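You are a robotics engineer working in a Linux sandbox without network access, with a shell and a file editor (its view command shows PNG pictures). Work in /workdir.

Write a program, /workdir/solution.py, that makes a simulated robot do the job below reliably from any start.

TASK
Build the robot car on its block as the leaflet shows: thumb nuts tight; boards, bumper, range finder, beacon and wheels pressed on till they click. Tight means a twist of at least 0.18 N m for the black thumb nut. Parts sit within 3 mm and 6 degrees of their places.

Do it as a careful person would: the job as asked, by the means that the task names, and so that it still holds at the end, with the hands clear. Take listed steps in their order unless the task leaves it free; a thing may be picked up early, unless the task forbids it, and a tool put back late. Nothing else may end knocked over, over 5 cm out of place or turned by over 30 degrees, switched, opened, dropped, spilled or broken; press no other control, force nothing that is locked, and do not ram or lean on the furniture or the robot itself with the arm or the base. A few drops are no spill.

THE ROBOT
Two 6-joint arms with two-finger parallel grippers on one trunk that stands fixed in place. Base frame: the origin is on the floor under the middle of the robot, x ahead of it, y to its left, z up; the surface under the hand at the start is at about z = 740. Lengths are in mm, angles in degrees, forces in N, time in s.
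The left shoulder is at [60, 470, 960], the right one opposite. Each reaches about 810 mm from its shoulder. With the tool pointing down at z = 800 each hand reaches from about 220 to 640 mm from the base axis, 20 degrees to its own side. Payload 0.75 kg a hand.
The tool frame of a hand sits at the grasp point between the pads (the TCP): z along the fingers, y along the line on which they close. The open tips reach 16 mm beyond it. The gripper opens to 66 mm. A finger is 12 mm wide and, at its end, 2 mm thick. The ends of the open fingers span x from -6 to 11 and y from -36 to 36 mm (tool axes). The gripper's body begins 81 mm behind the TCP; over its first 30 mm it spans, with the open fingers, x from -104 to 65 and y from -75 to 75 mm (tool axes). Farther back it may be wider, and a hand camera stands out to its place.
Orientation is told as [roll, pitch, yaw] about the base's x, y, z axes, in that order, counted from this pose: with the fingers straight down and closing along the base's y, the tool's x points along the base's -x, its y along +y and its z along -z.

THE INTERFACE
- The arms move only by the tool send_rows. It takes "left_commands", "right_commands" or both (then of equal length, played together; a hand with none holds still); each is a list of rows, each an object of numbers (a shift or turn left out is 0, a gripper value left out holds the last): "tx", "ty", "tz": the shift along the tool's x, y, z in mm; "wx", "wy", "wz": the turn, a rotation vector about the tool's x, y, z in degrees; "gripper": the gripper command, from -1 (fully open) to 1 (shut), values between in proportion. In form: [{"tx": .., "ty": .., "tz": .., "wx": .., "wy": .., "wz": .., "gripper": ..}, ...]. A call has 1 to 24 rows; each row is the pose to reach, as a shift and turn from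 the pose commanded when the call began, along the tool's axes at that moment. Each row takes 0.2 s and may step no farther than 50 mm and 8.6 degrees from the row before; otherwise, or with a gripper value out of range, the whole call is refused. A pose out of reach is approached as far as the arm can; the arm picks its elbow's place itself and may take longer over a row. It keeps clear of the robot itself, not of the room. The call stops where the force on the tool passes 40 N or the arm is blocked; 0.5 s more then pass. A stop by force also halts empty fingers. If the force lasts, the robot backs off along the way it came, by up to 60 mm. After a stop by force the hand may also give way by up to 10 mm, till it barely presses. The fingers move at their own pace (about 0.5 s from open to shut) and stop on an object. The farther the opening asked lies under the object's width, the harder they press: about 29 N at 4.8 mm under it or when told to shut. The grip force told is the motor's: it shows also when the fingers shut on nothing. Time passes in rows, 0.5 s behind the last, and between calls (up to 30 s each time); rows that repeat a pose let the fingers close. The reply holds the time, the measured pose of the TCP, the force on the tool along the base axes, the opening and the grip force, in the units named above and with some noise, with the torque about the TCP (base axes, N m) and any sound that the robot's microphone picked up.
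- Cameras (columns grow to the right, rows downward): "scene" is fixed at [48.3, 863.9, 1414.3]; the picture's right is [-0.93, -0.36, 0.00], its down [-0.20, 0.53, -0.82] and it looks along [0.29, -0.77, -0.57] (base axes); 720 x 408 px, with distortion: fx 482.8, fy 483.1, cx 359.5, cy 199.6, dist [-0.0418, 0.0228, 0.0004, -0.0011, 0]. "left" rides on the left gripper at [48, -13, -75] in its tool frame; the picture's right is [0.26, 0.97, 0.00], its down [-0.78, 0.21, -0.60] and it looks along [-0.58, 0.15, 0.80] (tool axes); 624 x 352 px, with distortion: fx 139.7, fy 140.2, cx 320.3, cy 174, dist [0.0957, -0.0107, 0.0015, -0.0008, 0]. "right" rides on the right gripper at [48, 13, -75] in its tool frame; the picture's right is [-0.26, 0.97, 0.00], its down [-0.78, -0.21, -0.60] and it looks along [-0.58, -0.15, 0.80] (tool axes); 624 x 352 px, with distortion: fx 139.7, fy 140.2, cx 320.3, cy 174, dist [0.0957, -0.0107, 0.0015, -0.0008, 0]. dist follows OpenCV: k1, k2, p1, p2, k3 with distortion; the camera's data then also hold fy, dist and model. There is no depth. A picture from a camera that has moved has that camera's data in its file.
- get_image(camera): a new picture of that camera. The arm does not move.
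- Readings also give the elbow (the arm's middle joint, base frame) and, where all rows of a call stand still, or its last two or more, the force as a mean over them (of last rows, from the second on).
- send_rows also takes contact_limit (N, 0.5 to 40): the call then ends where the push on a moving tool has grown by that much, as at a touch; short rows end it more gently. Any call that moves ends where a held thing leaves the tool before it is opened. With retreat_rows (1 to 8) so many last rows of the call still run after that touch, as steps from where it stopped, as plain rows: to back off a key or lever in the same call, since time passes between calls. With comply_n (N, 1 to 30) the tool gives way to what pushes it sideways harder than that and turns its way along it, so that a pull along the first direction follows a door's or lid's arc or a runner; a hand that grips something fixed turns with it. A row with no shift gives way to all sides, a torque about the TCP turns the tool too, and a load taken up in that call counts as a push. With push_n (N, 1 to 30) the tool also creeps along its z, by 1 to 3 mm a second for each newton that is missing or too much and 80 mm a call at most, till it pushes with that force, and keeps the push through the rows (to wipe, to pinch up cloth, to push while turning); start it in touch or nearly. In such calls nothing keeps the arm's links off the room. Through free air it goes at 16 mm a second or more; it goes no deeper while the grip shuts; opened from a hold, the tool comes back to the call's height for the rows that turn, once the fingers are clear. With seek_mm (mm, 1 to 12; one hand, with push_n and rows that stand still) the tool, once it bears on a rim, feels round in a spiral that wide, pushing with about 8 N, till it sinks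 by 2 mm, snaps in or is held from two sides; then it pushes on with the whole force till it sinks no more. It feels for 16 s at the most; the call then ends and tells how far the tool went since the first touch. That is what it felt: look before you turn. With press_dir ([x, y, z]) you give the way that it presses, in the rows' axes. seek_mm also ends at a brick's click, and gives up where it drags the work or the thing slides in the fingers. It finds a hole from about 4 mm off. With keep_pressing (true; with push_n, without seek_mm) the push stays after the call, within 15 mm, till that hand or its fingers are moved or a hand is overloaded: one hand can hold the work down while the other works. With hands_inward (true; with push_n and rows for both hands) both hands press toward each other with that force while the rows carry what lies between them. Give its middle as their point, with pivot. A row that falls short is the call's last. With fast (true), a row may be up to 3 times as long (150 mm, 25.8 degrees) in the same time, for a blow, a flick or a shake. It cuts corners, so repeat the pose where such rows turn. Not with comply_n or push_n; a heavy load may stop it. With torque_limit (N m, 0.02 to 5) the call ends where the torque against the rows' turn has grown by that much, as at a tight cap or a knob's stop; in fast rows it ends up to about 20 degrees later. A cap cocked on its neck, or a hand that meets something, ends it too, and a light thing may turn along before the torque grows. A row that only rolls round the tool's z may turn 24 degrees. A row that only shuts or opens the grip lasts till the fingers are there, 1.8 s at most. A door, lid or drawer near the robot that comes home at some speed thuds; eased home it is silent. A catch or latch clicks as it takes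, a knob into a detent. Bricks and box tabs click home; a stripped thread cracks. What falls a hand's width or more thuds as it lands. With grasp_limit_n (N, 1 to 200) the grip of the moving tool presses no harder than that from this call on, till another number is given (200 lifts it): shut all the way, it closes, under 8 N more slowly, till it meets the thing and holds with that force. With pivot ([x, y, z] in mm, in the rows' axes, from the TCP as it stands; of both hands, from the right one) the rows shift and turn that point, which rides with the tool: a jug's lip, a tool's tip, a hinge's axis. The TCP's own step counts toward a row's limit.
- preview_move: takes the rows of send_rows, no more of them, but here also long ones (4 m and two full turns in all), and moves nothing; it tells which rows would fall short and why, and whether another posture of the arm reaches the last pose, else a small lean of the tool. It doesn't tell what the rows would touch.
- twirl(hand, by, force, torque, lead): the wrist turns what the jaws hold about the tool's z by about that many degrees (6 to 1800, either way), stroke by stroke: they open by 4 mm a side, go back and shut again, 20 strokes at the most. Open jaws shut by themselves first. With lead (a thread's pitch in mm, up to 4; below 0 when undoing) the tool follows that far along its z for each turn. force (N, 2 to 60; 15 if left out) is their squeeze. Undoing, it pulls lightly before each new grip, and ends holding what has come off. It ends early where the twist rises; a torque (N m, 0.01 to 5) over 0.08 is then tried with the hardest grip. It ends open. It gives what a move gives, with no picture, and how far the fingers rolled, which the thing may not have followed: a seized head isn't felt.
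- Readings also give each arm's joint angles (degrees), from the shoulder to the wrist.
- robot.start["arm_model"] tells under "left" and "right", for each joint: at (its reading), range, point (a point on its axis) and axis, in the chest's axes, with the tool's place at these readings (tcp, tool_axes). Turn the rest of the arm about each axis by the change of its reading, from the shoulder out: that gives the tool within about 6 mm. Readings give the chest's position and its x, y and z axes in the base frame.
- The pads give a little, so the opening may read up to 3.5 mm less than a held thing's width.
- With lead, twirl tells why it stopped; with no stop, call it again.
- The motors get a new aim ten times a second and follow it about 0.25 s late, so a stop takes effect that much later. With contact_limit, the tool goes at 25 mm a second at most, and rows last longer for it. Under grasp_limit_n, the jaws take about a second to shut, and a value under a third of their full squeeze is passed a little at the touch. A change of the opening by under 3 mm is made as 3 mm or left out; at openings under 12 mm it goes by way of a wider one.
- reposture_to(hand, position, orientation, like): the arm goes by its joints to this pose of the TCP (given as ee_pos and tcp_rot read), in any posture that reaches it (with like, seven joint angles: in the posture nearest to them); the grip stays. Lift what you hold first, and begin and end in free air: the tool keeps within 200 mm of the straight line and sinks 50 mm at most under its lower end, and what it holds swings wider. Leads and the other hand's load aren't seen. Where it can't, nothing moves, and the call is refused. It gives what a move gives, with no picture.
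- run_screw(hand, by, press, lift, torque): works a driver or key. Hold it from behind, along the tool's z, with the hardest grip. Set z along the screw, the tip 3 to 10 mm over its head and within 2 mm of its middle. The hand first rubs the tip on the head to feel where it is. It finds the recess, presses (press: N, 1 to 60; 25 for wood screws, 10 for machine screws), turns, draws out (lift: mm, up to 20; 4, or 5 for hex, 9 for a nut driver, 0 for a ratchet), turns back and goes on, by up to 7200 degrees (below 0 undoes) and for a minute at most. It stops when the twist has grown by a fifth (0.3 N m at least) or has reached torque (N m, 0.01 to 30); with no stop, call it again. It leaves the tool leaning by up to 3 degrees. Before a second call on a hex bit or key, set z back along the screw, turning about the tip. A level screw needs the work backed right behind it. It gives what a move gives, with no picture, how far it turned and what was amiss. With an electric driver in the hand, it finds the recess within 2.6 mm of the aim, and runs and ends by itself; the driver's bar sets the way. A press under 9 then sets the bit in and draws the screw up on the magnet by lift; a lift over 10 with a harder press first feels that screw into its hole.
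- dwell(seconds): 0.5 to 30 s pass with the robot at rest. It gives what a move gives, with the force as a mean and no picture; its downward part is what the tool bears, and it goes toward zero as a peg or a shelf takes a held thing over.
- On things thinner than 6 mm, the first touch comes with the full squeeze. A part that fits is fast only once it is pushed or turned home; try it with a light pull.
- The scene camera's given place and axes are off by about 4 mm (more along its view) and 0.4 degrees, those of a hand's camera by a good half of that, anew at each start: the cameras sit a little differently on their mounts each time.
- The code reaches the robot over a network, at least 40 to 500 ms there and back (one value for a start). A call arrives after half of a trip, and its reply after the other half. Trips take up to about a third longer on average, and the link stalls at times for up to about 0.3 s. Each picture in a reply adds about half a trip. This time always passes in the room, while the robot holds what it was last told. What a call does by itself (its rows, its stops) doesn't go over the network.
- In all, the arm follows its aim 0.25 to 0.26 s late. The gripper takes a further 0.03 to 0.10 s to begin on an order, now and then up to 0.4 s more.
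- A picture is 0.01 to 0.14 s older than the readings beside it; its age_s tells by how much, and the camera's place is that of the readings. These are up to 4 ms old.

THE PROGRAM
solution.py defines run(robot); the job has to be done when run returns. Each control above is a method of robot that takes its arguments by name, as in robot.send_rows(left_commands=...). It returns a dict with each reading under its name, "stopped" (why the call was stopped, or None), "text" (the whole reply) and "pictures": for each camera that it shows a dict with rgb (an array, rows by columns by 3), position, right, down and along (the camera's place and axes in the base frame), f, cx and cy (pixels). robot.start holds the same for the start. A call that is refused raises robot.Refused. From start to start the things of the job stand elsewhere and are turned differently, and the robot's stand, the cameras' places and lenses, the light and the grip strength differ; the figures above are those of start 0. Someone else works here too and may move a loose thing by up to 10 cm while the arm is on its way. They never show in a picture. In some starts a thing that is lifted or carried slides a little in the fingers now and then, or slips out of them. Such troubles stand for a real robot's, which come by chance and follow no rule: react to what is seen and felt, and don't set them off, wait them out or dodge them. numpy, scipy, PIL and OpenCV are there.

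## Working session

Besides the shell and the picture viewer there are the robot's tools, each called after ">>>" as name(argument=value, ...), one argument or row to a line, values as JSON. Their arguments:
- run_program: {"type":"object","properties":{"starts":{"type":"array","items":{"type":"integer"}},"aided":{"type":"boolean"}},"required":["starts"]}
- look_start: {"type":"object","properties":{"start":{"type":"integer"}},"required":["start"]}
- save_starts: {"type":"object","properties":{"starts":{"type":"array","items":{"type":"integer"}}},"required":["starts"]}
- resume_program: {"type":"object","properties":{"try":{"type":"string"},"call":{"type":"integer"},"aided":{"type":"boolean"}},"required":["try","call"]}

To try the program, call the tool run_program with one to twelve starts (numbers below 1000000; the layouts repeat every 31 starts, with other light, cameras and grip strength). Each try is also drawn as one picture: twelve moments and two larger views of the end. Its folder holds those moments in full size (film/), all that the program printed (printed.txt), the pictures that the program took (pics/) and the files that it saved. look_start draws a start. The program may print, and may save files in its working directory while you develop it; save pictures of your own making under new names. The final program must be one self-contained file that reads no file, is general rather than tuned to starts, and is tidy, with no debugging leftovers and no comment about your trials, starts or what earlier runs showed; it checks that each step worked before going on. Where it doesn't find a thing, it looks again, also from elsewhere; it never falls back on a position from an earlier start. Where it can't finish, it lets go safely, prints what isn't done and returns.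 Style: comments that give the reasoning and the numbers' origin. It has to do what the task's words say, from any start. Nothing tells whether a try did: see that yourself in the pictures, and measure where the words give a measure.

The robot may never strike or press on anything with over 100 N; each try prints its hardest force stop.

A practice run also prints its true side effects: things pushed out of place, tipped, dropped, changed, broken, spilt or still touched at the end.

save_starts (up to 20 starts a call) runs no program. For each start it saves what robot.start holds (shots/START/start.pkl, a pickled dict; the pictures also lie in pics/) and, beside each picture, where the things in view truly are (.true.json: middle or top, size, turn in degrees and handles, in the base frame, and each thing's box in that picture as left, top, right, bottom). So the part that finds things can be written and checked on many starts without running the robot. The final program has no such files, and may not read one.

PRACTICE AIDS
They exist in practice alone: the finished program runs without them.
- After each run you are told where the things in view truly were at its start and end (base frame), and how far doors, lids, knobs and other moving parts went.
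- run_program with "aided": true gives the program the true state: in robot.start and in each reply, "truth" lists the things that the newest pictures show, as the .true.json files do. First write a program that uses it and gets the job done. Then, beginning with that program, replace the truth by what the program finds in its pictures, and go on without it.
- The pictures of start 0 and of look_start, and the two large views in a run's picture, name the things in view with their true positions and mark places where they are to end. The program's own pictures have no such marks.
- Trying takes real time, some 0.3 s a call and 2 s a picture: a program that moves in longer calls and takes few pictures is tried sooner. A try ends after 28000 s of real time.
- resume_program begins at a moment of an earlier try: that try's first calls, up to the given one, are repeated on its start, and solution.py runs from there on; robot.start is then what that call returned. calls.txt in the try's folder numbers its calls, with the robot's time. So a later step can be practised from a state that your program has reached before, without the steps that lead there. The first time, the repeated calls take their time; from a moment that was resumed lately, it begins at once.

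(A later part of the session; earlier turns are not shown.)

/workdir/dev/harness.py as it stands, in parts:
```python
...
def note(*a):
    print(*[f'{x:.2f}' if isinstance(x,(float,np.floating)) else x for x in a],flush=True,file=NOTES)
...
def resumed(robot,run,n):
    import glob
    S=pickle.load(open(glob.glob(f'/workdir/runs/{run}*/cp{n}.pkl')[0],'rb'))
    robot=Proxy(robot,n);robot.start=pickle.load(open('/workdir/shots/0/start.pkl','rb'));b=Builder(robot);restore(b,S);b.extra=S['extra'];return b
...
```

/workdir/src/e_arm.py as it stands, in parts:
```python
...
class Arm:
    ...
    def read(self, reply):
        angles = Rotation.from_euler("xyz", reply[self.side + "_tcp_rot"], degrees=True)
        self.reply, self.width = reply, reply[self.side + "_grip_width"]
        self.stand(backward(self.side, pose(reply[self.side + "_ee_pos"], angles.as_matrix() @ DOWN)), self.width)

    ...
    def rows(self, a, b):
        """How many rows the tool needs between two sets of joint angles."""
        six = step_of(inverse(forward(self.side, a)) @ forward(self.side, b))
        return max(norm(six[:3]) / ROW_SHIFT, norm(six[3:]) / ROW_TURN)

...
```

>>> run_program(
  starts=[80,81,82,83,84,130],
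)

```text
start 80: the program ran to its end; ended at 2062 s after 960 calls; force stops 0; side effects: none; picture: runs/073_start80/film.png
truly, at the start (base frame, mm): drive motor middle [601.0, 137.0, 751.0], turned 178.0 degrees; drive motor middle [583.0, -167.0, 751.0], turned 5.0 degrees; motor clamp middle [282.0, 32.0, 749.0], turned 130.0 degrees; cell pack middle [223.0, 135.0, 755.0], turned -173.0 degrees; short spacer middle [644.0, 358.0, 746.0], turned -135.0 degrees; long spacer middle [554.0, 256.0, 760.0], turned 43.0 degrees; car deck middle [566.0, -389.0, 771.0], turned -103.0 degrees; purple battery middle [470.0, 382.0, 763.0], turned -64.0 degrees; kit wheel middle [516.0, 201.0, 773.0], turned 57.0 degrees; kit wheel middle [560.0, -257.0, 773.0], turned 59.0 degrees; driver board middle [417.0, 199.0, 755.0], turned 53.0 degrees; bumper middle [296.0, 259.0, 750.0], turned 116.0 degrees; black thumb nut middle [424.0, -101.0, 747.0], turned 151.0 degrees; black thumb nut middle [500.0, 135.0, 747.0], turned 69.0 degrees; kit breadboard middle [672.0, -253.0, 745.0], turned -34.0 degrees; controller board middle [364.0, -336.0, 750.0], turned 38.0 degrees
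truly, at the end (base frame, mm): drive motor middle [569.0, 45.0, 795.0], turned 10.0 degrees; drive motor middle [569.0, -45.0, 795.0], turned 161.0 degrees; motor clamp middle [586.0, 0.0, 809.0], turned -93.0 degrees; cell pack middle [517.0, 0.0, 799.0], turned -90.0 degrees; car deck middle [512.0, 1.0, 834.0], turned -90.0 degrees; purple battery middle [613.0, 1.0, 850.0], turned -90.0 degrees; kit wheel middle [591.0, 70.0, 795.0], turned 180.0 degrees; kit wheel middle [591.0, -69.0, 795.0], turned 1.0 degrees; driver board middle [471.0, 1.0, 799.0], turned -90.0 degrees; bumper middle [408.0, 1.0, 794.0], turned -90.0 degrees; black thumb nut middle [587.0, 0.0, 834.0], turned -62.0 degrees; black thumb nut middle [437.0, 1.0, 835.0], turned -8.0 degrees; kit breadboard middle [476.0, 0.0, 832.0], turned -90.0 degrees; controller board middle [539.0, 0.0, 837.0], turned -90.0 degrees; range finder middle [408.0, 0.0, 842.0], turned -90.0 degrees; beacon middle [437.0, -30.0, 844.0], turned 71.0 degrees
Trouble: the left motor isn't where it was.
The front nut took a twist of 0.32 N m.
The rear nut took a twist of 0.27 N m.
The car is built.

start 81: the program ran to its end; ended at 1731 s after 806 calls; force stops 0; side effects: none; picture: runs/073_start81/film.png
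truly, at the start (base frame, mm): drive motor middle [528.0, 138.0, 751.0], turned 178.0 degrees; drive motor middle [497.0, -216.0, 751.0], turned 3.0 degrees; motor clamp middle [348.0, 174.0, 749.0], turned 173.0 degrees; cell pack middle [439.0, 326.0, 755.0], turned 9.0 degrees; short spacer middle [420.0, 389.0, 746.0], turned -107.0 degrees; long spacer middle [451.0, 162.0, 760.0], turned 40.0 degrees; car deck middle [536.0, -395.0, 771.0], turned -79.0 degrees; purple battery middle [244.0, 64.0, 763.0], turned 90.0 degrees; kit wheel middle [638.0, 148.0, 773.0], turned 106.0 degrees; kit wheel middle [627.0, -292.0, 773.0], turned 71.0 degrees; driver board middle [318.0, 331.0, 755.0], turned 139.0 degrees; bumper middle [552.0, 297.0, 750.0], turned -14.0 degrees; black thumb nut middle [426.0, -146.0, 747.0], turned 171.0 degrees; black thumb nut middle [320.0, -402.0, 747.0], turned -144.0 degrees; kit breadboard middle [306.0, 58.0, 745.0], turned -59.0 degrees; controller board middle [281.0, -67.0, 750.0], turned 45.0 degrees
truly, at the end (base frame, mm): drive motor middle [570.0, -5.0, 795.0], turned 16.0 degrees; drive motor middle [570.0, -94.0, 795.0], turned 164.0 degrees; motor clamp middle [587.0, -50.0, 809.0], turned 90.0 degrees; cell pack middle [518.0, -50.0, 799.0], turned 90.0 degrees; car deck middle [512.0, -49.0, 834.0], turned -90.0 degrees; purple battery middle [614.0, -49.0, 850.0], turned 90.0 degrees; kit wheel middle [592.0, 20.0, 795.0], turned 1.0 degrees; kit wheel middle [592.0, -119.0, 795.0], turned 0.0 degrees; bumper middle [409.0, -49.0, 794.0], turned -90.0 degrees; black thumb nut middle [438.0, -49.0, 835.0], turned 112.0 degrees; black thumb nut middle [588.0, -50.0, 834.0], turned -149.0 degrees; kit breadboard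 middle [477.0, -50.0, 832.0], turned -90.0 degrees; controller board middle [540.0, -50.0, 837.0], turned -90.0 degrees; range finder middle [408.0, -50.0, 842.0], turned -90.0 degrees; beacon middle [438.0, -80.0, 844.0], turned -86.0 degrees; car chassis middle [513.0, -50.0, 802.0], turned -90.0 degrees
The front nut took a twist of 0.40 N m.
The rear nut took a twist of 0.25 N m.
The car is built.

start 82: the program ran to its end; ended at 1807 s after 802 calls; force stops 0; side effects: none; picture: runs/073_start82/film.png
truly, at the start (base frame, mm): drive motor middle [606.0, 94.0, 751.0], turned 179.0 degrees; drive motor middle [618.0, -214.0, 751.0], turned -1.0 degrees; motor clamp middle [361.0, 155.0, 749.0], turned 96.0 degrees; cell pack middle [301.0, 262.0, 755.0], turned 44.0 degrees; short spacer middle [349.0, 25.0, 746.0], turned 31.0 degrees; long spacer middle [454.0, -172.0, 760.0], turned -33.0 degrees; car deck middle [598.0, -437.0, 771.0], turned -113.0 degrees; purple battery middle [366.0, 358.0, 763.0], turned -54.0 degrees; kit wheel middle [565.0, 168.0, 773.0], turned 86.0 degrees; kit wheel middle [655.0, -278.0, 773.0], turned 124.0 degrees; driver board middle [477.0, 205.0, 755.0], turned -40.0 degrees; bumper middle [569.0, 370.0, 750.0], turned 126.0 degrees; black thumb nut middle [284.0, -291.0, 747.0], turned 111.0 degrees; black thumb nut middle [347.0, -330.0, 747.0], turned 168.0 degrees; kit breadboard middle [373.0, -219.0, 745.0], turned -89.0 degrees; controller board middle [460.0, -267.0, 750.0], turned -98.0 degrees
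truly, at the end (base frame, mm): drive motor middle [570.0, -5.0, 795.0], turned 23.0 degrees; drive motor middle [570.0, -94.0, 795.0], turned 168.0 degrees; motor clamp middle [587.0, -49.0, 809.0], turned 91.0 degrees; cell pack middle [517.0, -50.0, 799.0], turned 90.0 degrees; long spacer middle [438.0, -49.0, 804.0], turned -67.0 degrees; car deck middle [513.0, -49.0, 834.0], turned -90.0 degrees; purple battery middle [614.0, -49.0, 850.0], turned 90.0 degrees; kit wheel middle [592.0, 20.0, 795.0], turned -180.0 degrees; kit wheel middle [591.0, -119.0, 795.0], turned 178.0 degrees; driver board middle [471.0, -49.0, 799.0], turned -90.0 degrees; bumper middle [408.0, -49.0, 794.0], turned -90.0 degrees; black thumb nut middle [437.0, -49.0, 835.0], turned -164.0 degrees; black thumb nut middle [587.0, -50.0, 834.0], turned -68.0 degrees; kit breadboard middle [477.0, -49.0, 832.0], turned -89.0 degrees; controller board middle [540.0, -50.0, 837.0], turned -90.0 degrees; range finder middle [409.0, -50.0, 842.0], turned -90.0 degrees
The front nut took a twist of 0.32 N m.
The rear nut took a twist of 0.40 N m.
The car is built.

start 83: the program ran to its end; ended at 1978 s after 914 calls; force stops 0; side effects: none; picture: runs/073_start83/film.png
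truly, at the start (base frame, mm): drive motor middle [602.0, 80.0, 751.0], turned -159.0 degrees; drive motor middle [546.0, -186.0, 751.0], turned -7.0 degrees; motor clamp middle [463.0, 44.0, 749.0], turned -10.0 degrees; cell pack middle [279.0, 144.0, 755.0], turned 19.0 degrees; short spacer middle [350.0, 210.0, 746.0], turned -24.0 degrees; long spacer middle [266.0, -220.0, 760.0], turned -35.0 degrees; car deck middle [483.0, -433.0, 771.0], turned -99.0 degrees; purple battery middle [469.0, 97.0, 763.0], turned 103.0 degrees; kit wheel middle [617.0, 196.0, 773.0], turned 74.0 degrees; kit wheel middle [641.0, -269.0, 773.0], turned 101.0 degrees; driver board middle [508.0, 227.0, 755.0], turned 131.0 degrees; bumper middle [337.0, 46.0, 750.0], turned -106.0 degrees; black thumb nut middle [478.0, -173.0, 747.0], turned 157.0 degrees; black thumb nut middle [738.0, -275.0, 747.0], turned -67.0 degrees; kit breadboard middle [335.0, -145.0, 745.0], turned -85.0 degrees; controller board middle [495.0, -290.0, 750.0], turned -39.0 degrees
truly, at the end (base frame, mm): drive motor middle [570.0, -5.0, 795.0], turned 15.0 degrees; drive motor middle [570.0, -95.0, 795.0], turned 167.0 degrees; motor clamp middle [587.0, -50.0, 809.0], turned -89.0 degrees; cell pack middle [517.0, -50.0, 799.0], turned -89.0 degrees; car deck middle [512.0, -49.0, 834.0], turned -90.0 degrees; purple battery middle [614.0, -49.0, 850.0], turned 90.0 degrees; kit wheel middle [591.0, 20.0, 795.0], turned -179.0 degrees; kit wheel middle [592.0, -119.0, 795.0], turned 0.0 degrees; driver board middle [471.0, -50.0, 799.0], turned -90.0 degrees; bumper middle [408.0, -50.0, 794.0], turned -90.0 degrees; black thumb nut middle [437.0, -50.0, 835.0], turned 107.0 degrees;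 black thumb nut middle [587.0, -50.0, 834.0], turned 123.0 degrees; kit breadboard middle [476.0, -49.0, 832.0], turned -90.0 degrees; controller board middle [539.0, -50.0, 837.0], turned -90.0 degrees; range finder middle [408.0, -50.0, 842.0], turned -90.0 degrees; beacon middle [437.0, -80.0, 844.0], turned -85.0 degrees
Trouble: the right motor isn't where it was.
The front nut took a twist of 0.37 N m.
The rear nut took a twist of 0.28 N m.
The car is built.

start 84: the program ran to its end; ended at 2341 s after 1070 calls; force stops 0; side effects: none; picture: runs/073_start84/film.png
truly, at the start (base frame, mm): drive motor middle [530.0, 115.0, 751.0], turned 179.0 degrees; drive motor middle [563.0, -133.0, 751.0], turned 12.0 degrees; motor clamp middle [357.0, 139.0, 749.0], turned -8.0 degrees; cell pack middle [406.0, 318.0, 755.0], turned 121.0 degrees; short spacer middle [664.0, 228.0, 746.0], turned 141.0 degrees; long spacer middle [678.0, 294.0, 760.0], turned -2.0 degrees; car deck middle [589.0, -403.0, 771.0], turned -98.0 degrees; purple battery middle [447.0, 125.0, 763.0], turned -39.0 degrees; kit wheel middle [539.0, 211.0, 773.0], turned 51.0 degrees; kit wheel middle [621.0, -197.0, 773.0], turned 84.0 degrees; driver board middle [428.0, 437.0, 755.0], turned 45.0 degrees; bumper middle [288.0, -14.0, 750.0], turned -141.0 degrees; black thumb nut middle [416.0, -311.0, 747.0], turned 159.0 degrees; black thumb nut middle [655.0, -66.0, 747.0], turned 67.0 degrees; kit breadboard middle [461.0, -159.0, 745.0], turned -97.0 degrees; controller board middle [492.0, -261.0, 750.0], turned 171.0 degrees
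truly, at the end (base frame, mm): drive motor middle [570.0, 46.0, 795.0], turned 19.0 degrees; drive motor middle [570.0, -44.0, 795.0], turned 168.0 degrees; motor clamp middle [587.0, 1.0, 809.0], turned 91.0 degrees; cell pack middle [517.0, 1.0, 799.0], turned -90.0 degrees; car deck middle [512.0, 1.0, 834.0], turned -90.0 degrees; purple battery middle [614.0, 1.0, 850.0], turned 90.0 degrees; kit wheel middle [591.0, 70.0, 795.0], turned -180.0 degrees; kit wheel middle [592.0, -69.0, 795.0], turned 1.0 degrees; driver board middle [471.0, 1.0, 799.0], turned -90.0 degrees; bumper middle [408.0, 1.0, 794.0], turned -90.0 degrees; black thumb nut middle [587.0, 1.0, 834.0], turned 105.0 degrees; black thumb nut middle [437.0, 1.0, 835.0], turned -38.0 degrees; kit breadboard middle [477.0, 1.0, 832.0], turned -90.0 degrees; controller board middle [540.0, 0.0, 837.0], turned -90.0 degrees; range finder middle [409.0, 1.0, 842.0], turned -90.0 degrees; beacon middle [438.0, -29.0, 844.0], turned -86.0 degrees
Trouble: the jaws didn't get the short spacer.
The front nut took a twist of 0.30 N m.
The rear nut took a twist of 0.45 N m.
Trouble: the controller board isn't where it was.
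Trouble: the range finder doesn't click.
The car is built.

start 130: the program ran to its end; ended at 1445 s after 621 calls; force stops 0; side effects: none; picture: runs/073_start130/film.png
truly, at the start (base frame, mm): drive motor middle [662.0, 201.0, 751.0], turned -172.0 degrees; drive motor middle [607.0, -59.0, 751.0], turned -3.0 degrees; motor clamp middle [504.0, 213.0, 749.0], turned -55.0 degrees; cell pack middle [517.0, 330.0, 755.0], turned 46.0 degrees; short spacer middle [515.0, -46.0, 746.0], turned -110.0 degrees; long spacer middle [378.0, 178.0, 760.0], turned 81.0 degrees; car deck middle [512.0, -326.0, 771.0], turned -90.0 degrees; purple battery middle [571.0, 187.0, 763.0], turned -92.0 degrees; kit wheel middle [615.0, 270.0, 773.0], turned 101.0 degrees; kit wheel middle [703.0, -163.0, 773.0], turned 93.0 degrees; driver board middle [570.0, 402.0, 755.0], turned 93.0 degrees; bumper middle [653.0, 139.0, 750.0], turned 6.0 degrees; black thumb nut middle [416.0, -60.0, 747.0], turned 28.0 degrees; black thumb nut middle [427.0, 258.0, 747.0], turned -111.0 degrees; kit breadboard middle [353.0, 82.0, 745.0], turned -45.0 degrees; controller board middle [509.0, -150.0, 750.0], turned -152.0 degrees
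truly, at the end (base frame, mm): drive motor middle [608.0, 14.0, 769.0], turned -9.0 degrees; drive motor middle [543.0, -49.0, 780.0], turned 171.0 degrees; motor clamp middle [591.0, -31.0, 786.0], turned 44.0 degrees; cell pack middle [541.0, 20.0, 786.0], turned -136.0 degrees; long spacer middle [488.0, 78.0, 804.0], turned -20.0 degrees; car deck middle [544.0, 23.0, 822.0], turned -136.0 degrees; purple battery middle [571.0, 187.0, 763.0], turned -92.0 degrees; kit wheel middle [615.0, 270.0, 773.0], turned 101.0 degrees; kit wheel middle [703.0, -163.0, 773.0], turned 93.0 degrees; driver board middle [510.0, 53.0, 794.0], turned -136.0 degrees; bumper middle [467.0, 99.0, 799.0], turned -136.0 degrees; black thumb nut middle [494.0, 77.0, 835.0], turned -39.0 degrees; black thumb nut middle [427.0, 258.0, 747.0], turned -111.0 degrees; kit breadboard middle [353.0, 82.0, 745.0], turned -45.0 degrees; controller board middle [509.0, -150.0, 750.0], turned -152.0 degrees; range finder middle [341.0, -133.0, 749.0], turned 110.0 degrees
Trouble: the right motor has slid too far in the jaws.
Trouble: the jaws missed the front nut.
Trouble: the car isn't where it was.
Trouble: the car isn't where it was.
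Trouble: the car isn't where it was.
Stopped: the front nut isn't tight.
Not done: front nut, rear nut, controller board, breadboard, battery, beacon, range finder, left wheel, right wheel.
```

```bash
cd /workdir && grep -n "checkpoint" runs/073_start130/notes.txt | tail -3; awk '/checkpoint.*deck/{f=1} f' runs/073_start130/notes.txt | cut -c1-200 | head -90
```

```text
183:== checkpoint 312 long spacer
208:== checkpoint 357 short spacer
236:== checkpoint 411 deck
== checkpoint 411 deck
leg front nut left 4.48 True lean [24, 24] [ 0.  0. 10.] slant 0 
there? front nut 0.90 else 0.91 0.04 0.00
  #413 see 0.90/60 block 0.60 tool [0.7 0.3 0.1 -0.1 -0.1 -0.0] part [0.7 -0.3 -0.0 -0.0 -0.0 1.6]
  #415 see 0.88/73 block 0.54 tool [0.1 0.2 -0.0 0.0 0.0 -0.0] part [0.1 0.0 -0.0 -0.0 -0.0 0.0]
gripping front nut [0.73 0.49 0.34]
width 24.80 25.40
  #421 see 0.80/70 block 0.53 tool [0.2 -0.2 -0.0 -0.1 -0.1 0.0] part [0.3 -0.3 -0.3 0.0 -1.0 0.0]
  #423 see 0.82/70 deck 0.59 tool [0.1 0.2 -0.8 0.0 0.0 -0.0] part [0.0 -0.0 -0.0 -0.0 -0.0 -0.0]
  #425 see 0.80/71 deck 0.56 tool [0.4 -0.1 -0.3 0.0 0.0 -0.0] part [0.0 -0.0 -0.0 -0.0 -0.0 -0.0]
peck [0 0 0] [-1.23  0.44  5.75]
lowered 5.65
  #431 see 0.87/60 deck 0.65 tool [-0.1 0.1 -0.2 -0.0 -0.0 -0.0] part [0.2 0.1 -0.0 -0.0 0.0 -0.0]
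car 0.58
placed front nut 0.90 else 0.89 [-0.63  0.12  0.41] 0.00
stroke left 30.00 -324 -484 5.97
car 0.58
160 None 5.97 24.70 [0.21] [-1.8  -2.29  3.58]
160 None 5.53 24.10 [0.23] [-1.33 -1.63  1.24]
car 0.48
160 None 5.08 24.70 [0.19] [-1.19 -1.47  0.96]
160 None 4.64 24.70 [0.23] [-0.19 -0.71  0.71]
car 0.50
160 None 4.19 24.30 [0.2] [-0.58 -0.5   1.22]
160 None 3.75 24.70 [0.19] [-1.15 -1.36  0.18]
car 0.48
160 None 3.30 24.70 [0.22] [-1.39 -1.86  0.7 ]
160 None 2.86 24.30 [0.27] [-0.81 -0.81 -0.85]
car 0.50
160 None 2.42 24.80 [0.17] [-0.08  0.05  0.79]
160 None 1.97 24.70 [0.19] [-0.26 -0.36  0.74]
car 0.47
160 stopped in row 2 (left hand): the torque grew by the amount asked; the 1.53 24.50 [nan] [1.27 0.78 0.93]
36 None 1.53 31.50 [0.19 0.23 0.17] [0.58 1.18 1.76]
36 None 1.53 31.50 [0.15 0.18 0.16] [-0.55  1.17 -2.94]
36 None 1.53 24.70 [ 0.17 -0.02  0.23] [ 0.23  1.52 -0.74]
36 None 1.43 24.30 [0.15 0.21 0.2 ] [ 1.34  2.01 -0.63]
36 None 1.33 24.30 [0.21 0.15 0.2 ] [ 0.96  2.   -0.74]
36 None 1.23 24.30 [0.15 0.18 0.2 ] [ 0.04  2.95 -0.34]
36 None 1.13 24.50 [0.11 0.21 0.26] [-0.03  2.56 -0.64]
36 None 1.03 24.70 [0.22 0.15 0.2 ] [-0.24  1.5  -1.14]
36 None 0.93 24.80 [0.22 0.2  0.19] [ 1.36  3.46 -1.24]
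36 None 0.83 24.00 [0.17 0.22 0.23] [-4.09 -1.86  0.46]
36 None 0.73 24.10 [0.23 0.19 0.22] [-1.99 -2.    0.56]
36 None 0.63 24.50 [0.13 0.22 0.19] [-1.84 -1.5   0.66]
36 None 0.53 24.80 [0.23 0.21 0.2 ] [-1.76 -1.38 -1.54]
36 None 0.43 24.80 [0.15 0.23 0.19] [-1.24 -1.64 -0.04]
36 None 0.33 24.50 [0.14 0.18 0.09] [-2.28  0.21 -0.44]
36 None 0.23 24.10 [0.24 0.22 0.24] [-2.49  0.75 -1.24]
36 None 0.13 24.50 [0.17 0.21 0.19] [-1.86 -1.39  0.36]
36 None 0.03 24.70 [0.17 0.22 0.32] [-3.28 -2.03 -0.64]
36 None 0.00 25.00 [0.23 0.25 0.25] [-1.1  -0.57  1.62]
36 None 0.00 23.30 [0.2  0.33 0.38] [-8.8  -4.33 -2.57]
36 None 0.00 0.00 [0.17 0.2  0.18] [ 0.34  0.51 -0.27]
TROUBLE the jaws missed the front nut
chassis? [0.03 0.04 0.03] [-2.3   7.15  3.2   7.64 -0.17  2.77] 
stroke left 30.00 -324 -484 0.00
car 0.02
TROUBLE the car isn't where it was
chassis? [0.04 0.04 0.03] [-0.01  4.02  2.57  3.33 -0.57  2.12] 
stroke left 30.00 -324 -484 0.00
car 0.03
TROUBLE the car isn't where it was
chassis? [0.04 0.03 0.04] [-0.37  5.58  3.39  4.02 -2.57  3.37] 
stroke left 30.00 -324 -484 0.00
car 0.03
TROUBLE the car isn't where it was
chassis? [0.03 0.04 0.04] [ 0.51  6.21  0.05  6.28 -0.64  2.17] 
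FAILED the front nut isn't tight 
```

View /workdir/runs/073_start130/film.png

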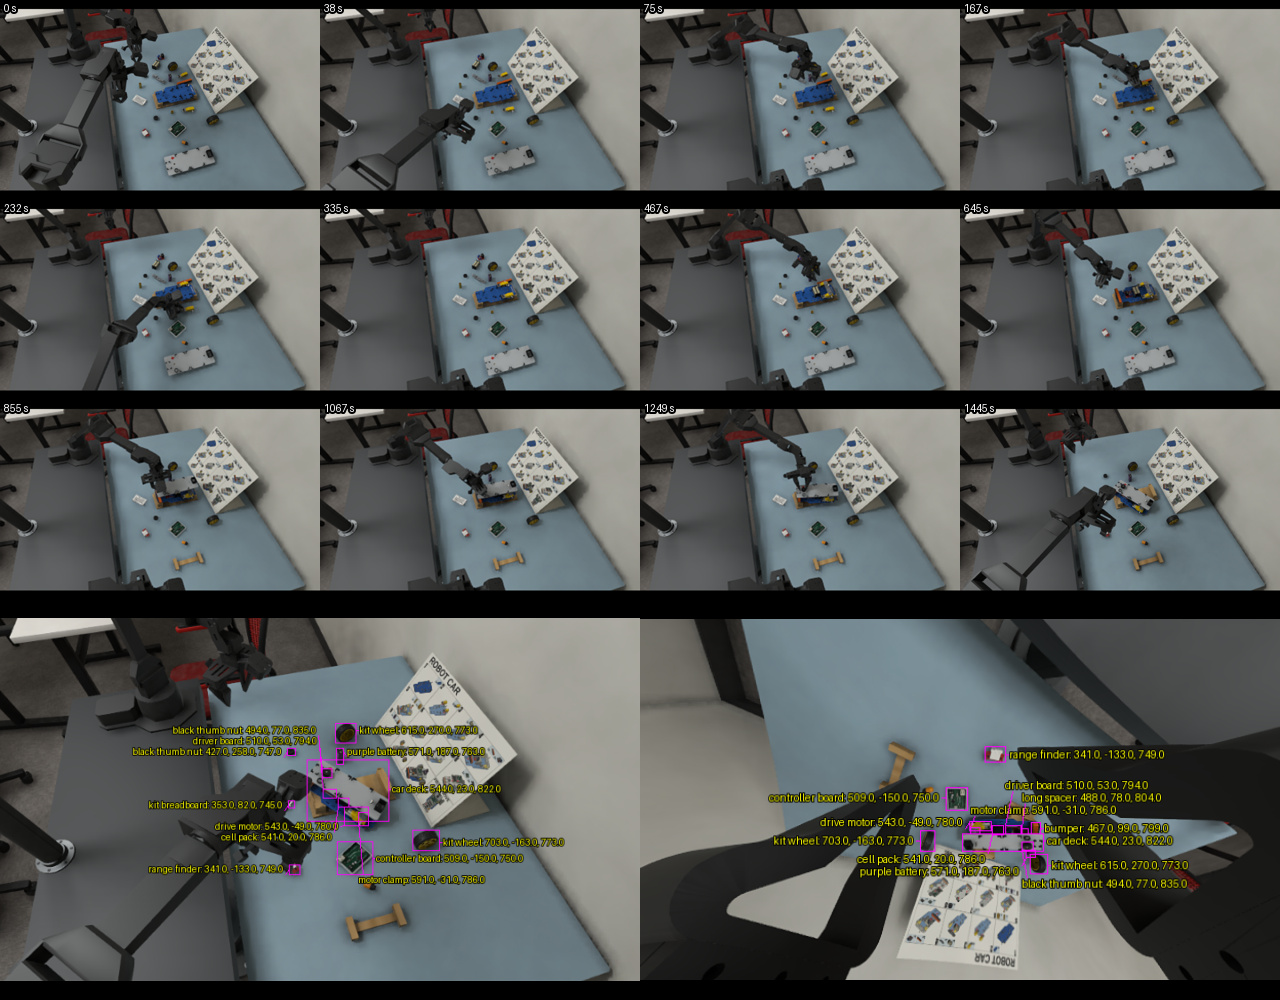

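```bash
cd /workdir && for d in runs/06[0-9]* runs/07*; do n=$d/notes.txt; [ -f $n ] || continue; echo "$(basename $d) $(grep -E '^stroke|^chassis\?.*OUT|jaws missed' $n | sed -E 's/stroke (.)[a-z]* ([0-9]+)\.[0-9]+ (-?[0-9]+) (-?[0-9]+) .*/\1\2:\3,\4/; s/chassis\? \[[^]]*\] +/OUT/; s/ +/ /g; s/\] OUT/]/; s/TROUBLE the jaws missed.*/MISS/' | tr '\n' ' ' | cut -c1-190)"; done | grep ":" ; grep -n "def block_model" -A22 src/b_models.py; grep -n "^def stroke" -A32 src/h_plan.py
```

```text
061_start16 l0:-256,-556 l36:-176,-208 
061_start17 l0:-260,-564 l42:-356,-392 
061_start18 l30:-332,-488 r48:-328,-352 
061_start19 r0:-160,-460 r42:-328,-368 
062_start19 r0:-160,-460 r42:-328,-368 
062_start20 r0:-160,-464 r36:-148,-188 
062_start21 r0:-164,-468 r42:-324,-372 
062_start22 l18:-332,-492 MISS l18:-332,-492 MISS l18:-332,-492 r48:-332,-356 
063_start37 l30:-324,-484 l48:-4,-36 MISS l48:-4,-36 MISS l48:-4,-36 MISS l48:-4,-36 MISS 
063_start46 l0:-260,-560 l42:-352,-392 
063_start68 l24:-328,-484 l48:-4,-32 
064_start37 l24:-324,-480 l48:-4,-36 
064_start38 r0:-164,-464 r42:-328,-372 
064_start99 l30:-324,-484 l48:-4,-32 
065_start37 l30:-324,-484 OUT[-2.31 12.83 2.91 -0.01 0.06 -0.69] l48:-4,-36 MISS OUT[-0.47 18.43 1.51 3.12 -0.14 1.34] l48:-4,-36 MISS l48:-4,-36 MISS l48:-4,-36 MISS 
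065_start38 r0:-164,-464 r42:-328,-372 
065_start39 l0:-260,-560 l42:-352,-392 
066_start40 l0:-260,-560 OUT[ 1.29 -2.48 0.55 -0.05 -0.05 -1.18] OUT[ 0.37 2.71 1.12 0.08 -0.78 2.04] l42:-352,-388 
066_start41 r0:-164,-464 r42:-328,-368 
066_start42 OUT[ 0.35 -8.9 1.55 -0.15 -1.47 -5.07] OUT[ 1.48 -6.07 2.61 -2.99 -1.44 3.62] r0:-160,-460 r42:-328,-368 
067_start43 r0:-156,-460 r36:-148,-188 
067_start44 r0:-156,-460 r42:-328,-368 
067_start45 l0:-256,-560 l42:-352,-396 
067_start53 l18:-332,-492 l42:-8,-32 
068_start47 l0:-256,-556 l42:-352,-396 
068_start48 l0:-260,-564 OUT[-5.13 10.51 1.43 0.03 1.11 -6.16] l42:-352,-396 
068_start49 r30:-232,-384 l48:-8,-32 
068_start50 r0:-160,-460 r42:-324,-368 
068_start51 r0:-160,-464 r36:-148,-188 
068_start52 r0:-164,-468 r42:-324,-368 
069_start62 l0:-256,-560 l42:-352,-392 
069_start63 r0:-156,-460 r42:-324,-368 
069_start64 l0:-256,-556 l42:-352,-392 
069_start65 r0:-160,-464 r42:-328,-368 
069_start66 r0:-160,-464 r42:-328,-368 
069_start67 l0:-256,-556 l42:-352,-388 
070_start48 l0:-260,-564 l36:-176,-208 
070_start49 r24:-232,-384 r48:-332,-356 
070_start63 r0:-156,-460 r42:-328,-368 OUT[ 0.21 -7.89 0.88 -2.73 0.19 0.79] OUT[ 0.06 -0.57 0.7 -2.64 0.48 -0.4 ] 
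070_start64 OUT[-0.01 -1.37 -0.29 0.19 -0.13 -0.56] l0:-256,-556 l42:-352,-392 
070_start65 r0:-160,-464 r42:-328,-368 
070_start67 l0:-256,-556 l42:-352,-388 
071_start69 r0:-164,-464 r42:-328,-368 
071_start70 l0:-260,-560 l42:-352,-392 
071_start71 l0:-256,-560 l42:-352,-392 
071_start72 r0:-164,-464 r42:-332,-368 
071_start73 r0:-160,-460 r42:-328,-368 
072_start74 r0:-156,-460 r42:-328,-372 
072_start75 r0:-156,-460 r42:-328,-368 
072_start76 l0:-256,-560 l42:-352,-392 OUT[-0.18 -2.25 -1.35 -0.98 0.61 -0.7 ] OUT[-0.26 -1.94 -1.28 -0.99 0.56 -0.7 ] OUT[-0.5 -1.56 -1.02 -1.16 0.7 -0.73] 
072_start77 l0:-260,-560 l42:-348,-396 
072_start78 l0:-256,-556 l42:-356,-392 
072_start79 l0:-260,-564 l42:-356,-392 
073_start130 l30:-324,-484 MISS l30:-324,-484 l30:-324,-484 l30:-324,-484 
073_start80 r24:-232,-384 r48:-328,-352 
073_start81 r0:-160,-460 r42:-328,-368 
073_start82 r0:-160,-464 r36:-148,-188 
073_start83 r0:-164,-468 r36:-152,-188 
073_start84 l18:-332,-492 l42:-8,-36 
54:def block_model():
55-    floor, top, half, side, end, inner, outer = P(-43.7), P(-36.6), P(51.8), P(44.6), P(127.3), P(87), P(116.6)
56-    return [box((-end, end), (-half, half), (floor, top), WOOD)] + [
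57-        box((s * inner, s * outer), (-side, side), (top, -3), WOOD) for s in SIDES]
58-
59-
60-def deck_model():
61-    top = P(4.6)
62-    solids = [prism(rounded((-114.5, 114.5), (-43, 43), P(6.1)), (0, top), LIGHT)]
63-    high = (top, P(9.7))
64-    solids += bay(P(-111.6), P(-93.5), P(15), P(5.5), high)          # range finder
65-    solids += bay(P(-58.6), P(-12.8), P(38.9), P(8.5), high)           # breadboard
66-    solids += bay(P(-3.9), P(58.6), P(39.8), P(8.6), high)               # controller board
67-    front, rear, side, tall = P(91.8), P(111), P(14.1), (top, P(22.7))   # battery pocket
68-    solids += [box(xs, (-side - 2, side + 2), tall, BLACK) for xs in ((front - 2, front), (rear, rear + 2))]
69-    solids += [box((front, rear), (s * side, s * (side + 2)), tall, BLACK) for s in SIDES]
70-    solids += [box((front, rear), (-side, side), (top, top + 0.05), (70, 70, 70))]      # its floor is in the shade
71-    centre = (P(-74.6), P(-30))                                      # beacon ring
72-    inner, outer = circle(centre, P(6.6), 10), circle(centre, P(8.9), 10)
73-    solids += [prism([inner[k - 1], inner[k], outer[k - 1], outer[k]], high, BLACK) for k in range(10)]
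74-    paint, y, barb, head, shaft = (top, top + 0.05), P(28.4), P(-74.1), P(9), P(3.1)
75-    solids += [prism([(P(-82.9), y), (barb, y - head), (barb, y + head)], paint, (215, 45, 40)),
76-               box((barb, P(-67.1)), (y - shaft, y + shaft), paint, (215, 45, 40))]
209:def stroke(arms, nut, seat, obstacles):
210-    """The hand, the grip and the yaws with which a nut on its stud can be turned farthest at a time.
211-
212-    A hand that has to lean to reach the nut swings round it on a cone.
213-    """
214-    yaws, best = np.arange(0, -720, -4), (0, None)
215-    turns = np.array([seat @ flat(0, 0, 0, yaw) for yaw in yaws])
216-    points, margins = hand_points(nut.grips[0].width + NUT_PLAY)
217-    from_above = [grip for grip in nut.grips if grip.T[2, 2] < -0.5 and grip.T[1, 1] > 0 and not grip.fetch]
218-    for grip in sorted(from_above, key=lambda g: g.T[2, 2]):
219-        tools = turns @ grip.T
220-        for arm in arms:
221-            good = strain(arm, tools, nut.thread + 6) < 3.2
222-            if min(good.sum() * 2, 300) <= best[0]:
223-                continue
224-            room = [ok and clearance(obstacles, apply(T, points), margins, 1.0) >= 1
225-                    for ok, T in zip(good[:90], tools)]
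226-            good &= np.tile(room, 2)
227-            joined = good[1:] & good[:-1] & (np.abs(np.diff(arm.joints(tools), axis=0)).max(1) < 15)
228-            ends = np.nonzero(np.diff(np.r_[0, joined, 0]))[0].reshape(-1, 2)
229-            for first, last in ends:
230-                spare = max(last - first - 75, 0) // 2
231-                run = yaws[first + spare:last + 1 - spare]
232-                best = max(best, (min(run[0] - run[-1], 300), (arm, grip, run)), key=lambda b: b[0])
233-    return best[1]
```

```bash
cd /workdir && grep -n "def sight_car" -B12 -A14 src/g_bench.py; grep -n "^def snap" -A32 src/c_vision.py src/d_search.py | cut -d- -f3- ; grep -n "AGREES =" src/*.py; grep -n "NUT_PLAY" src/*.py | head -3; grep -n "def expect" -A10 src/*.py | cut -d- -f3-; grep -n "^def fit" -A48 src/c_vision.py | cut -d- -f2-
```

```text
81-        arm.camera.expect((4, 4, 6, 0.05, 0.05, 0.05))
82-        mounts = grid(evenly(6, 2), evenly(6, 2), evenly(12, 2), [0], [0], [0])      # thrice the error that is told
83-        snap(view, arm.fingers, arm.fingers, arm.camera, mounts, 24)
84-        fit([view], arm.fingers, [arm.camera], arm.fingers, (12, 8, 5, 3))
85-
86-        def likeness(blur):
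87-            view.blur = blur
88-            best = np.sort(Edges(view, arm.fingers, arm.fingers, 2).correlation.max(1))
89-            return best[-len(best) // 3:].mean()
90-
91-        arm.blur = max((0.7, 0.9, 1.2, 1.5, 1.9), key=likeness)
92-
93:    def sight_car(self, arm, view, reaches=(6, 3), guess=None):
94-        return self.pooled(arm.sight(view, self.known() + arm.fingers, [], self.car(), reaches, guess))
95-
96-    def pooled(self, agreement):
97-        """How well the car agrees as a whole, leaving out its block."""
98-        shares, counts = np.transpose([agreement[node] for node in self.car()[1:]])
99-        return shares @ counts / (counts.sum() + 10)
100-
101-    def calibrate(self, arm):
102-        """Find the chassis, then look at it in different postures to part the joints' offsets."""
103-        place, lean, spin = OVERVIEW
104-        for shift in ((0, 0, 0), (-40, 30, 20), (40, -30, 0)):
105-            arm.follow(arm.arc(station(arm.side, np.add(place, shift), lean, spin)), width=FULLY_OPEN)
106-            picture = arm.look()
107-            self.adapt(arm, picture)
src/c_vision.py:251:def snap(view, nodes, wanted, node, steps, reach, odds=1.0):
    """Try the node at each of these six-steps from where it is and move it to the best one."""
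    edges = Edges(view, nodes, wanted, reach)
    if not edges.count:
        return
    some = np.arange(0, edges.count, 1 + edges.count // 400)
    shifts = steps @ edges.jacobian([node])[some].T
    index = np.round((shifts + reach) / PROFILE_STEP).astype(int).clip(-1, len(edges.shifts))
    total = np.pad(edges.score, ((0, 0), (0, 1)))[some, index].mean(1) * odds
    node.T = node.T @ step(steps[total.argmax()])


def rather(view, nodes, node, other):
    """Compare pixel by pixel, for details too small to have edges: above 0 if the picture is more
    like the node as it is, below 0 if it is more like the node at the other pose."""
    left, top, right, bottom = window = view.window([node], 8)
    drawn = []
    for node.T in (other, node.T):
        drawn.append(soften(draw(view, nodes, window)[0], 2, view.blur).sum(2))
    seen, mean, change = view.image[top:bottom, left:right].sum(2), (drawn[0] + drawn[1]) / 2, drawn[1] - drawn[0]
    light = cv2.GaussianBlur(seen, (0, 0), 4) / cv2.GaussianBlur(mean, (0, 0), 4)
    return float(((seen / light - mean) * change).sum())
src/g_bench.py:16:AGREES = 0.2            # edges of the right model agree by 0.3 to 0.8, those of a wrong one by about 0.1
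src/h_plan.py:24:NUT_PLAY = 6.0          # mm that the jaws open to go back round a nut
src/h_plan.py:216:    points, margins = hand_points(nut.grips[0].width + NUT_PLAY)
src/j_build.py:123:                self.lead(arm, handle, shifted(handle, back(nut) * (1 + 3 / norm(back(nut)))), grip.width + NUT_PLAY)
src/a_geometry.py:162:    def expect(self, spread, frame=None):
        """Take it to be where it is, give or take a spread along and about the axes of a frame."""
        A = np.eye(6) if frame is None else adjoint(inverse(self.world()) @ frame)
        self.expected, self.covariance = self.T.copy(), A @ np.diag(np.square(spread)) @ A.T
        return self

    def attach(self, parent):
        """Hang this on another parent (None: the room) without moving it."""
        T = self.world()
        self.T, self.parent = (T if parent is None else inverse(parent.world()) @ T), parent
218:def fit(views, nodes, free, wanted, reaches=(6, 3)):
    """Move the free nodes till the edges of the wanted ones lie on those of the pictures.

    The free nodes are left with their new covariance. Returns for each wanted node how well its
    edge points were found where they belong (0 to 1) and how many there are.
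    """
    prior = np.linalg.inv(block_diag(*(node.covariance for node in free)))
    for reach in reaches:
        sets = [e for e in (Edges(view, nodes, wanted, reach) for view in views) if e.count]
        jacobians = [e.jacobian(free) for e in sets]
        offset = np.concatenate([step_of(inverse(node.expected) @ node.T) for node in free])
        move = np.zeros(len(prior))
        for width in np.geomspace(reach * 0.7, max(reach * 0.15, 0.6), 7):
            H, g = prior.copy(), -prior @ offset
            for edges, J in zip(sets, jacobians):
                shift, weight = edges.targets(J @ move, width)
                weight = weight / EDGE_NOISE ** 2
                H += J.T @ (J * weight[:, None])
                g += J.T @ (weight * shift)
            move = np.linalg.solve(H, g)
        for i, node in enumerate(free):
            node.T = node.T @ step(move[6 * i:6 * i + 6])
    covariance = np.linalg.inv(H)
    for i, node in enumerate(free):
        node.covariance = covariance[6 * i:6 * i + 6, 6 * i:6 * i + 6]
    agreement = {}
    for node in wanted:
        found, strength = np.hstack([np.array([e.targets(J @ move, 1.5)[1], e.strength])[:, e.of(node)]
                                     for e, J in zip(sets, jacobians)] + [np.zeros((2, 0))])
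        agreement[node] = (found @ strength / (strength.sum() + 1e-9), len(found))
    return agreement


def snap(view, nodes, wanted, node, steps, reach, odds=1.0):
    """Try the node at each of these six-steps from where it is and move it to the best one."""
    edges = Edges(view, nodes, wanted, reach)
    if not edges.count:
        return
    some = np.arange(0, edges.count, 1 + edges.count // 400)
    shifts = steps @ edges.jacobian([node])[some].T
    index = np.round((shifts + reach) / PROFILE_STEP).astype(int).clip(-1, len(edges.shifts))
    total = np.pad(edges.score, ((0, 0), (0, 1)))[some, index].mean(1) * odds
    node.T = node.T @ step(steps[total.argmax()])


def rather(view, nodes, node, other):
    """Compare pixel by pixel, for details too small to have edges: above 0 if the picture is more
    like the node as it is, below 0 if it is more like the node at the other pose."""
    left, top, right, bottom = window = view.window([node], 8)
```

```bash
cd /workdir && cat > tmp/t1.py <<'E'
def run(robot):
    b=resumed(robot,'073_start130',411)
    note('resumed')
E
cat dev/build.py; ls tmp/*.py | head -80 | tr '\n' ' '; cat tmp/inj4.py; sed -n 409,413p runs/073_start130/calls.txt
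```

```text
"""python dev/build.py [dev script]: joins src/* into solution.py; with a script, appends the dev harness and it."""
import glob,re,sys
s=''.join(open(f).read() for f in sorted(glob.glob('/workdir/src/*.py')))
s=re.sub(r'\bP\((-?[\d.]+)\)',r'\1',s)
if len(sys.argv)>1: s+='\n\n'+open('/workdir/dev/harness.py').read()+'\n\n'+open(sys.argv[1]).read()
compile(s,'solution.py','exec');open('/workdir/solution.py','w').write(s);print(len(s.splitlines()),'lines')
tmp/b_models_guess.py tmp/clean_a.py tmp/clean_b.py tmp/drops.py tmp/e.py tmp/e1.py tmp/e10.py tmp/e2.py tmp/e3.py tmp/e4.py tmp/e5.py tmp/e6.py tmp/e7.py tmp/e8.py tmp/e9.py tmp/faces.py tmp/full.py tmp/geo.py tmp/inj2.py tmp/inj2f.py tmp/inj3.py tmp/inj3f.py tmp/inj4.py tmp/inj4f.py tmp/inject.py tmp/margin.py tmp/nut.py tmp/o1.py tmp/plan_leaf.py tmp/pool.py tmp/q.py tmp/q1.py tmp/q2.py tmp/q3.py tmp/q4.py tmp/q5.py tmp/q6.py tmp/q7.py tmp/q8.py tmp/q9.py tmp/res.py tmp/t.py tmp/t1.py tmp/t10.py tmp/t11.py tmp/t2.py tmp/t20.py tmp/t21.py tmp/t22.py tmp/t23.py tmp/t24.py tmp/t25.py tmp/t26.py tmp/t27.py tmp/t28.py tmp/t29.py tmp/t3.py tmp/t30.py tmp/t31.py tmp/t32.py tmp/t33.py tmp/t4.py tmp/t5.py tmp/t6.py tmp/t7.py tmp/t8.py tmp/t9.py tmp/tidy.py tmp/tr.py tmp/tw.py tmp/v.py tmp/ver.py tmp/w.py tmp/w6.py tmp/wat.py tmp/x1.py tmp/x10.py tmp/x2.py tmp/x3.py tmp/x4.py START_NO=int(os.getcwd().split('start')[-1]) if 'runs' in os.getcwd() else -1
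WANT={75:['breadboard']}.get(START_NO,[])
FAKED=[]
_press=Builder.press
def press(b,arm,part):
    if part.name in WANT and part.name not in FAKED:
        FAKED.append(part.name);part.clicked=True;part.fake=True;note('FAKE',part.name);arm.relax();return
    _press(b,arm,part)
Builder.press=press
_refit=Builder.refit
def refit(b):
    for p in b.done:
        if getattr(p,'fake',0): p.fake=False;p.clicked=False
    _refit(b)
Builder.refit=refit
409 869.4 s send_rows
410 871.5 s send_rows
411 871.8 s get_image
412 876.6 s send_rows
413 876.9 s get_image
```

```bash
cd /workdir && cat > tmp/q.py <<'E'
import glob,re,numpy as np
for d in sorted(glob.glob('runs/069*')+glob.glob('runs/07*')):
    L=open(d+'/notes.txt').read().split('\n');o=[]
    for k,l in enumerate(L):
        if l.startswith('stroke'):
            lean=float(l.split()[2]);h0=float(l.split()[-1]);rows=[]
            for m in L[k+1:]:
                if m.startswith(('twists','TROUBLE')):break
                g=re.match(r'(\d+\.?\d*) (None|stopped.*?) (\d+\.\d\d) (\d+\.\d\d) \[(.*?)\] \[(.*?)\]',m)
                if g: rows.append((float(g[1]),g[2]!='None',float(g[3]),float(g[4]),np.array([float(x) for x in g[5].split()]),np.array([float(x) for x in g[6].split()])))
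            op=[i for i,r in enumerate(rows) if r[3]>29]
            if len(op)<2: continue
            fr=max(np.nanmax(rows[i][4]) for i in op);fin=rows[op[-1]+1:];last=rows[op[0]-1]
            first=next((i for i,r in enumerate(fin) if np.nanmax(r[4])>fr+.15),-1)
            longest=abs(float(l.split()[3])-float(l.split()[4]))
            h=fin[0][2]-max(first,0)*min(longest,36)/360
            M=np.array([r[5] for r in fin[max(first,0):]])
            o.append(f"L{lean:.0f} {'S' if last[1] else '-'}{last[0]:.0f}@{last[2]:.1f} n{first}/{len(fin)} h{h:.2f} y{M[:,1].mean():.1f}")
    print(d[5:],' | '.join(o))
E
python tmp/q.py
```

```text
069_start62 L0 -224@0.9 n4/8 h-0.12 y-0.1 | L42 -40@0.5 n5/12 h-0.12 y0.1
069_start63 L0 -236@0.9 n4/8 h-0.12 y-0.6 | L42 S44@1.8 n20/30 h-0.25 y-0.2
069_start64 L0 -238@0.9 n4/9 h-0.12 y0.2 | L42 -40@0.5 n7/17 h-0.30 y0.6
069_start65 L0 -210@0.9 n4/8 h-0.12 y-0.6 | L42 -40@0.4 n6/10 h-0.27 y-0.0
069_start66 L0 -211@0.9 n4/8 h-0.12 y-0.6 | L42 S40@2.4 n25/31 h-0.07 y-0.2
069_start67 L0 -241@0.9 n4/11 h-0.12 y-0.2 | L42 S36@2.0 n23/30 h-0.34 y0.8
070_start48 L0 -230@0.9 n4/7 h-0.12 y-0.3 | L36 -32@0.5 n9/16 h-0.44 y-0.4
070_start49 L24 -53@0.4 n5/11 h-0.22 y-2.0 | L48 S24@2.4 n41/51 h-0.38 y-0.6
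070_start63 L0 -228@0.9 n4/13 h-0.12 y-0.2 | L42 S40@0.8 n10/18 h-0.19 y0.1
070_start64 L0 -238@0.9 n4/8 h-0.12 y0.1 | L42 S40@1.9 n21/30 h-0.24 y0.6
070_start65 L0 -236@0.9 n4/9 h-0.12 y-0.8 | L42 S40@1.6 n15/23 h0.06 y-0.0
070_start67 L0 -241@0.9 n4/8 h-0.12 y-0.2 | L42 S36@1.4 n17/28 h-0.34 y0.6
071_start69 L0 -247@1.0 n5/9 h-0.22 y-0.8 | L42 S40@2.2 n23/33 h-0.10 y-0.1
071_start70 L0 -253@1.0 n3/7 h-0.02 y0.2 | L42 S40@1.5 n16/27 h-0.09 y0.8
071_start71 L0 -236@0.9 n3/6 h-0.02 y0.3 | L42 S40@1.2 n18/22 h-0.57 y0.8
071_start72 L0 -259@1.0 n3/8 h-0.02 y-0.8 | L42 -36@0.5 n6/12 h-0.22 y-0.3
071_start73 L0 -241@0.9 n3/14 h-0.02 y-0.0 | L42 S40@1.4 n16/26 h-0.18 y0.2
071_start74 
072_start74 L0 -229@0.9 n3/14 h-0.02 y-0.5 | L42 -44@0.5 n7/12 h-0.32 y0.2
072_start75 L0 -217@0.9 n4/7 h-0.12 y-0.7 | L42 -40@0.4 n6/16 h-0.28 y0.3
072_start76 L0 -236@0.9 n5/9 h-0.22 y-0.4 | L42 S40@1.3 n15/25 h-0.24 y0.2
072_start77 L0 -251@1.0 n4/8 h-0.12 y0.7 | L42 S48@0.7 n11/21 h-0.36 y0.0
072_start78 L0 -219@0.9 n4/14 h-0.12 y0.5 | L42 -36@0.5 n6/18 h-0.20 y0.5
072_start79 L0 -229@0.9 n4/12 h-0.12 y0.4 | L42 -36@0.5 n8/19 h-0.41 y0.4
073_start130 L30 S160@1.5 n-1/19 h1.53 y0.0
073_start80 L24 -47@0.4 n5/15 h-0.22 y-0.5 | L48 S24@0.8 n15/28 h-0.15 y-0.1
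073_start81 L0 -246@1.0 n4/7 h-0.12 y-0.6 | L42 -40@0.4 n6/16 h-0.27 y-0.1
073_start82 L0 -224@0.9 n3/7 h-0.02 y-0.3 | L36 -40@0.4 n5/11 h-0.18 y0.2
073_start83 L0 -221@0.9 n4/9 h-0.12 y-0.1 | L36 S36@2.0 n23/27 h-0.26 y0.0
073_start84 L18 -121@0.6 n4/7 h-0.12 y0.2 | L42 -28@0.4 n9/17 h-0.38 y0.4
```

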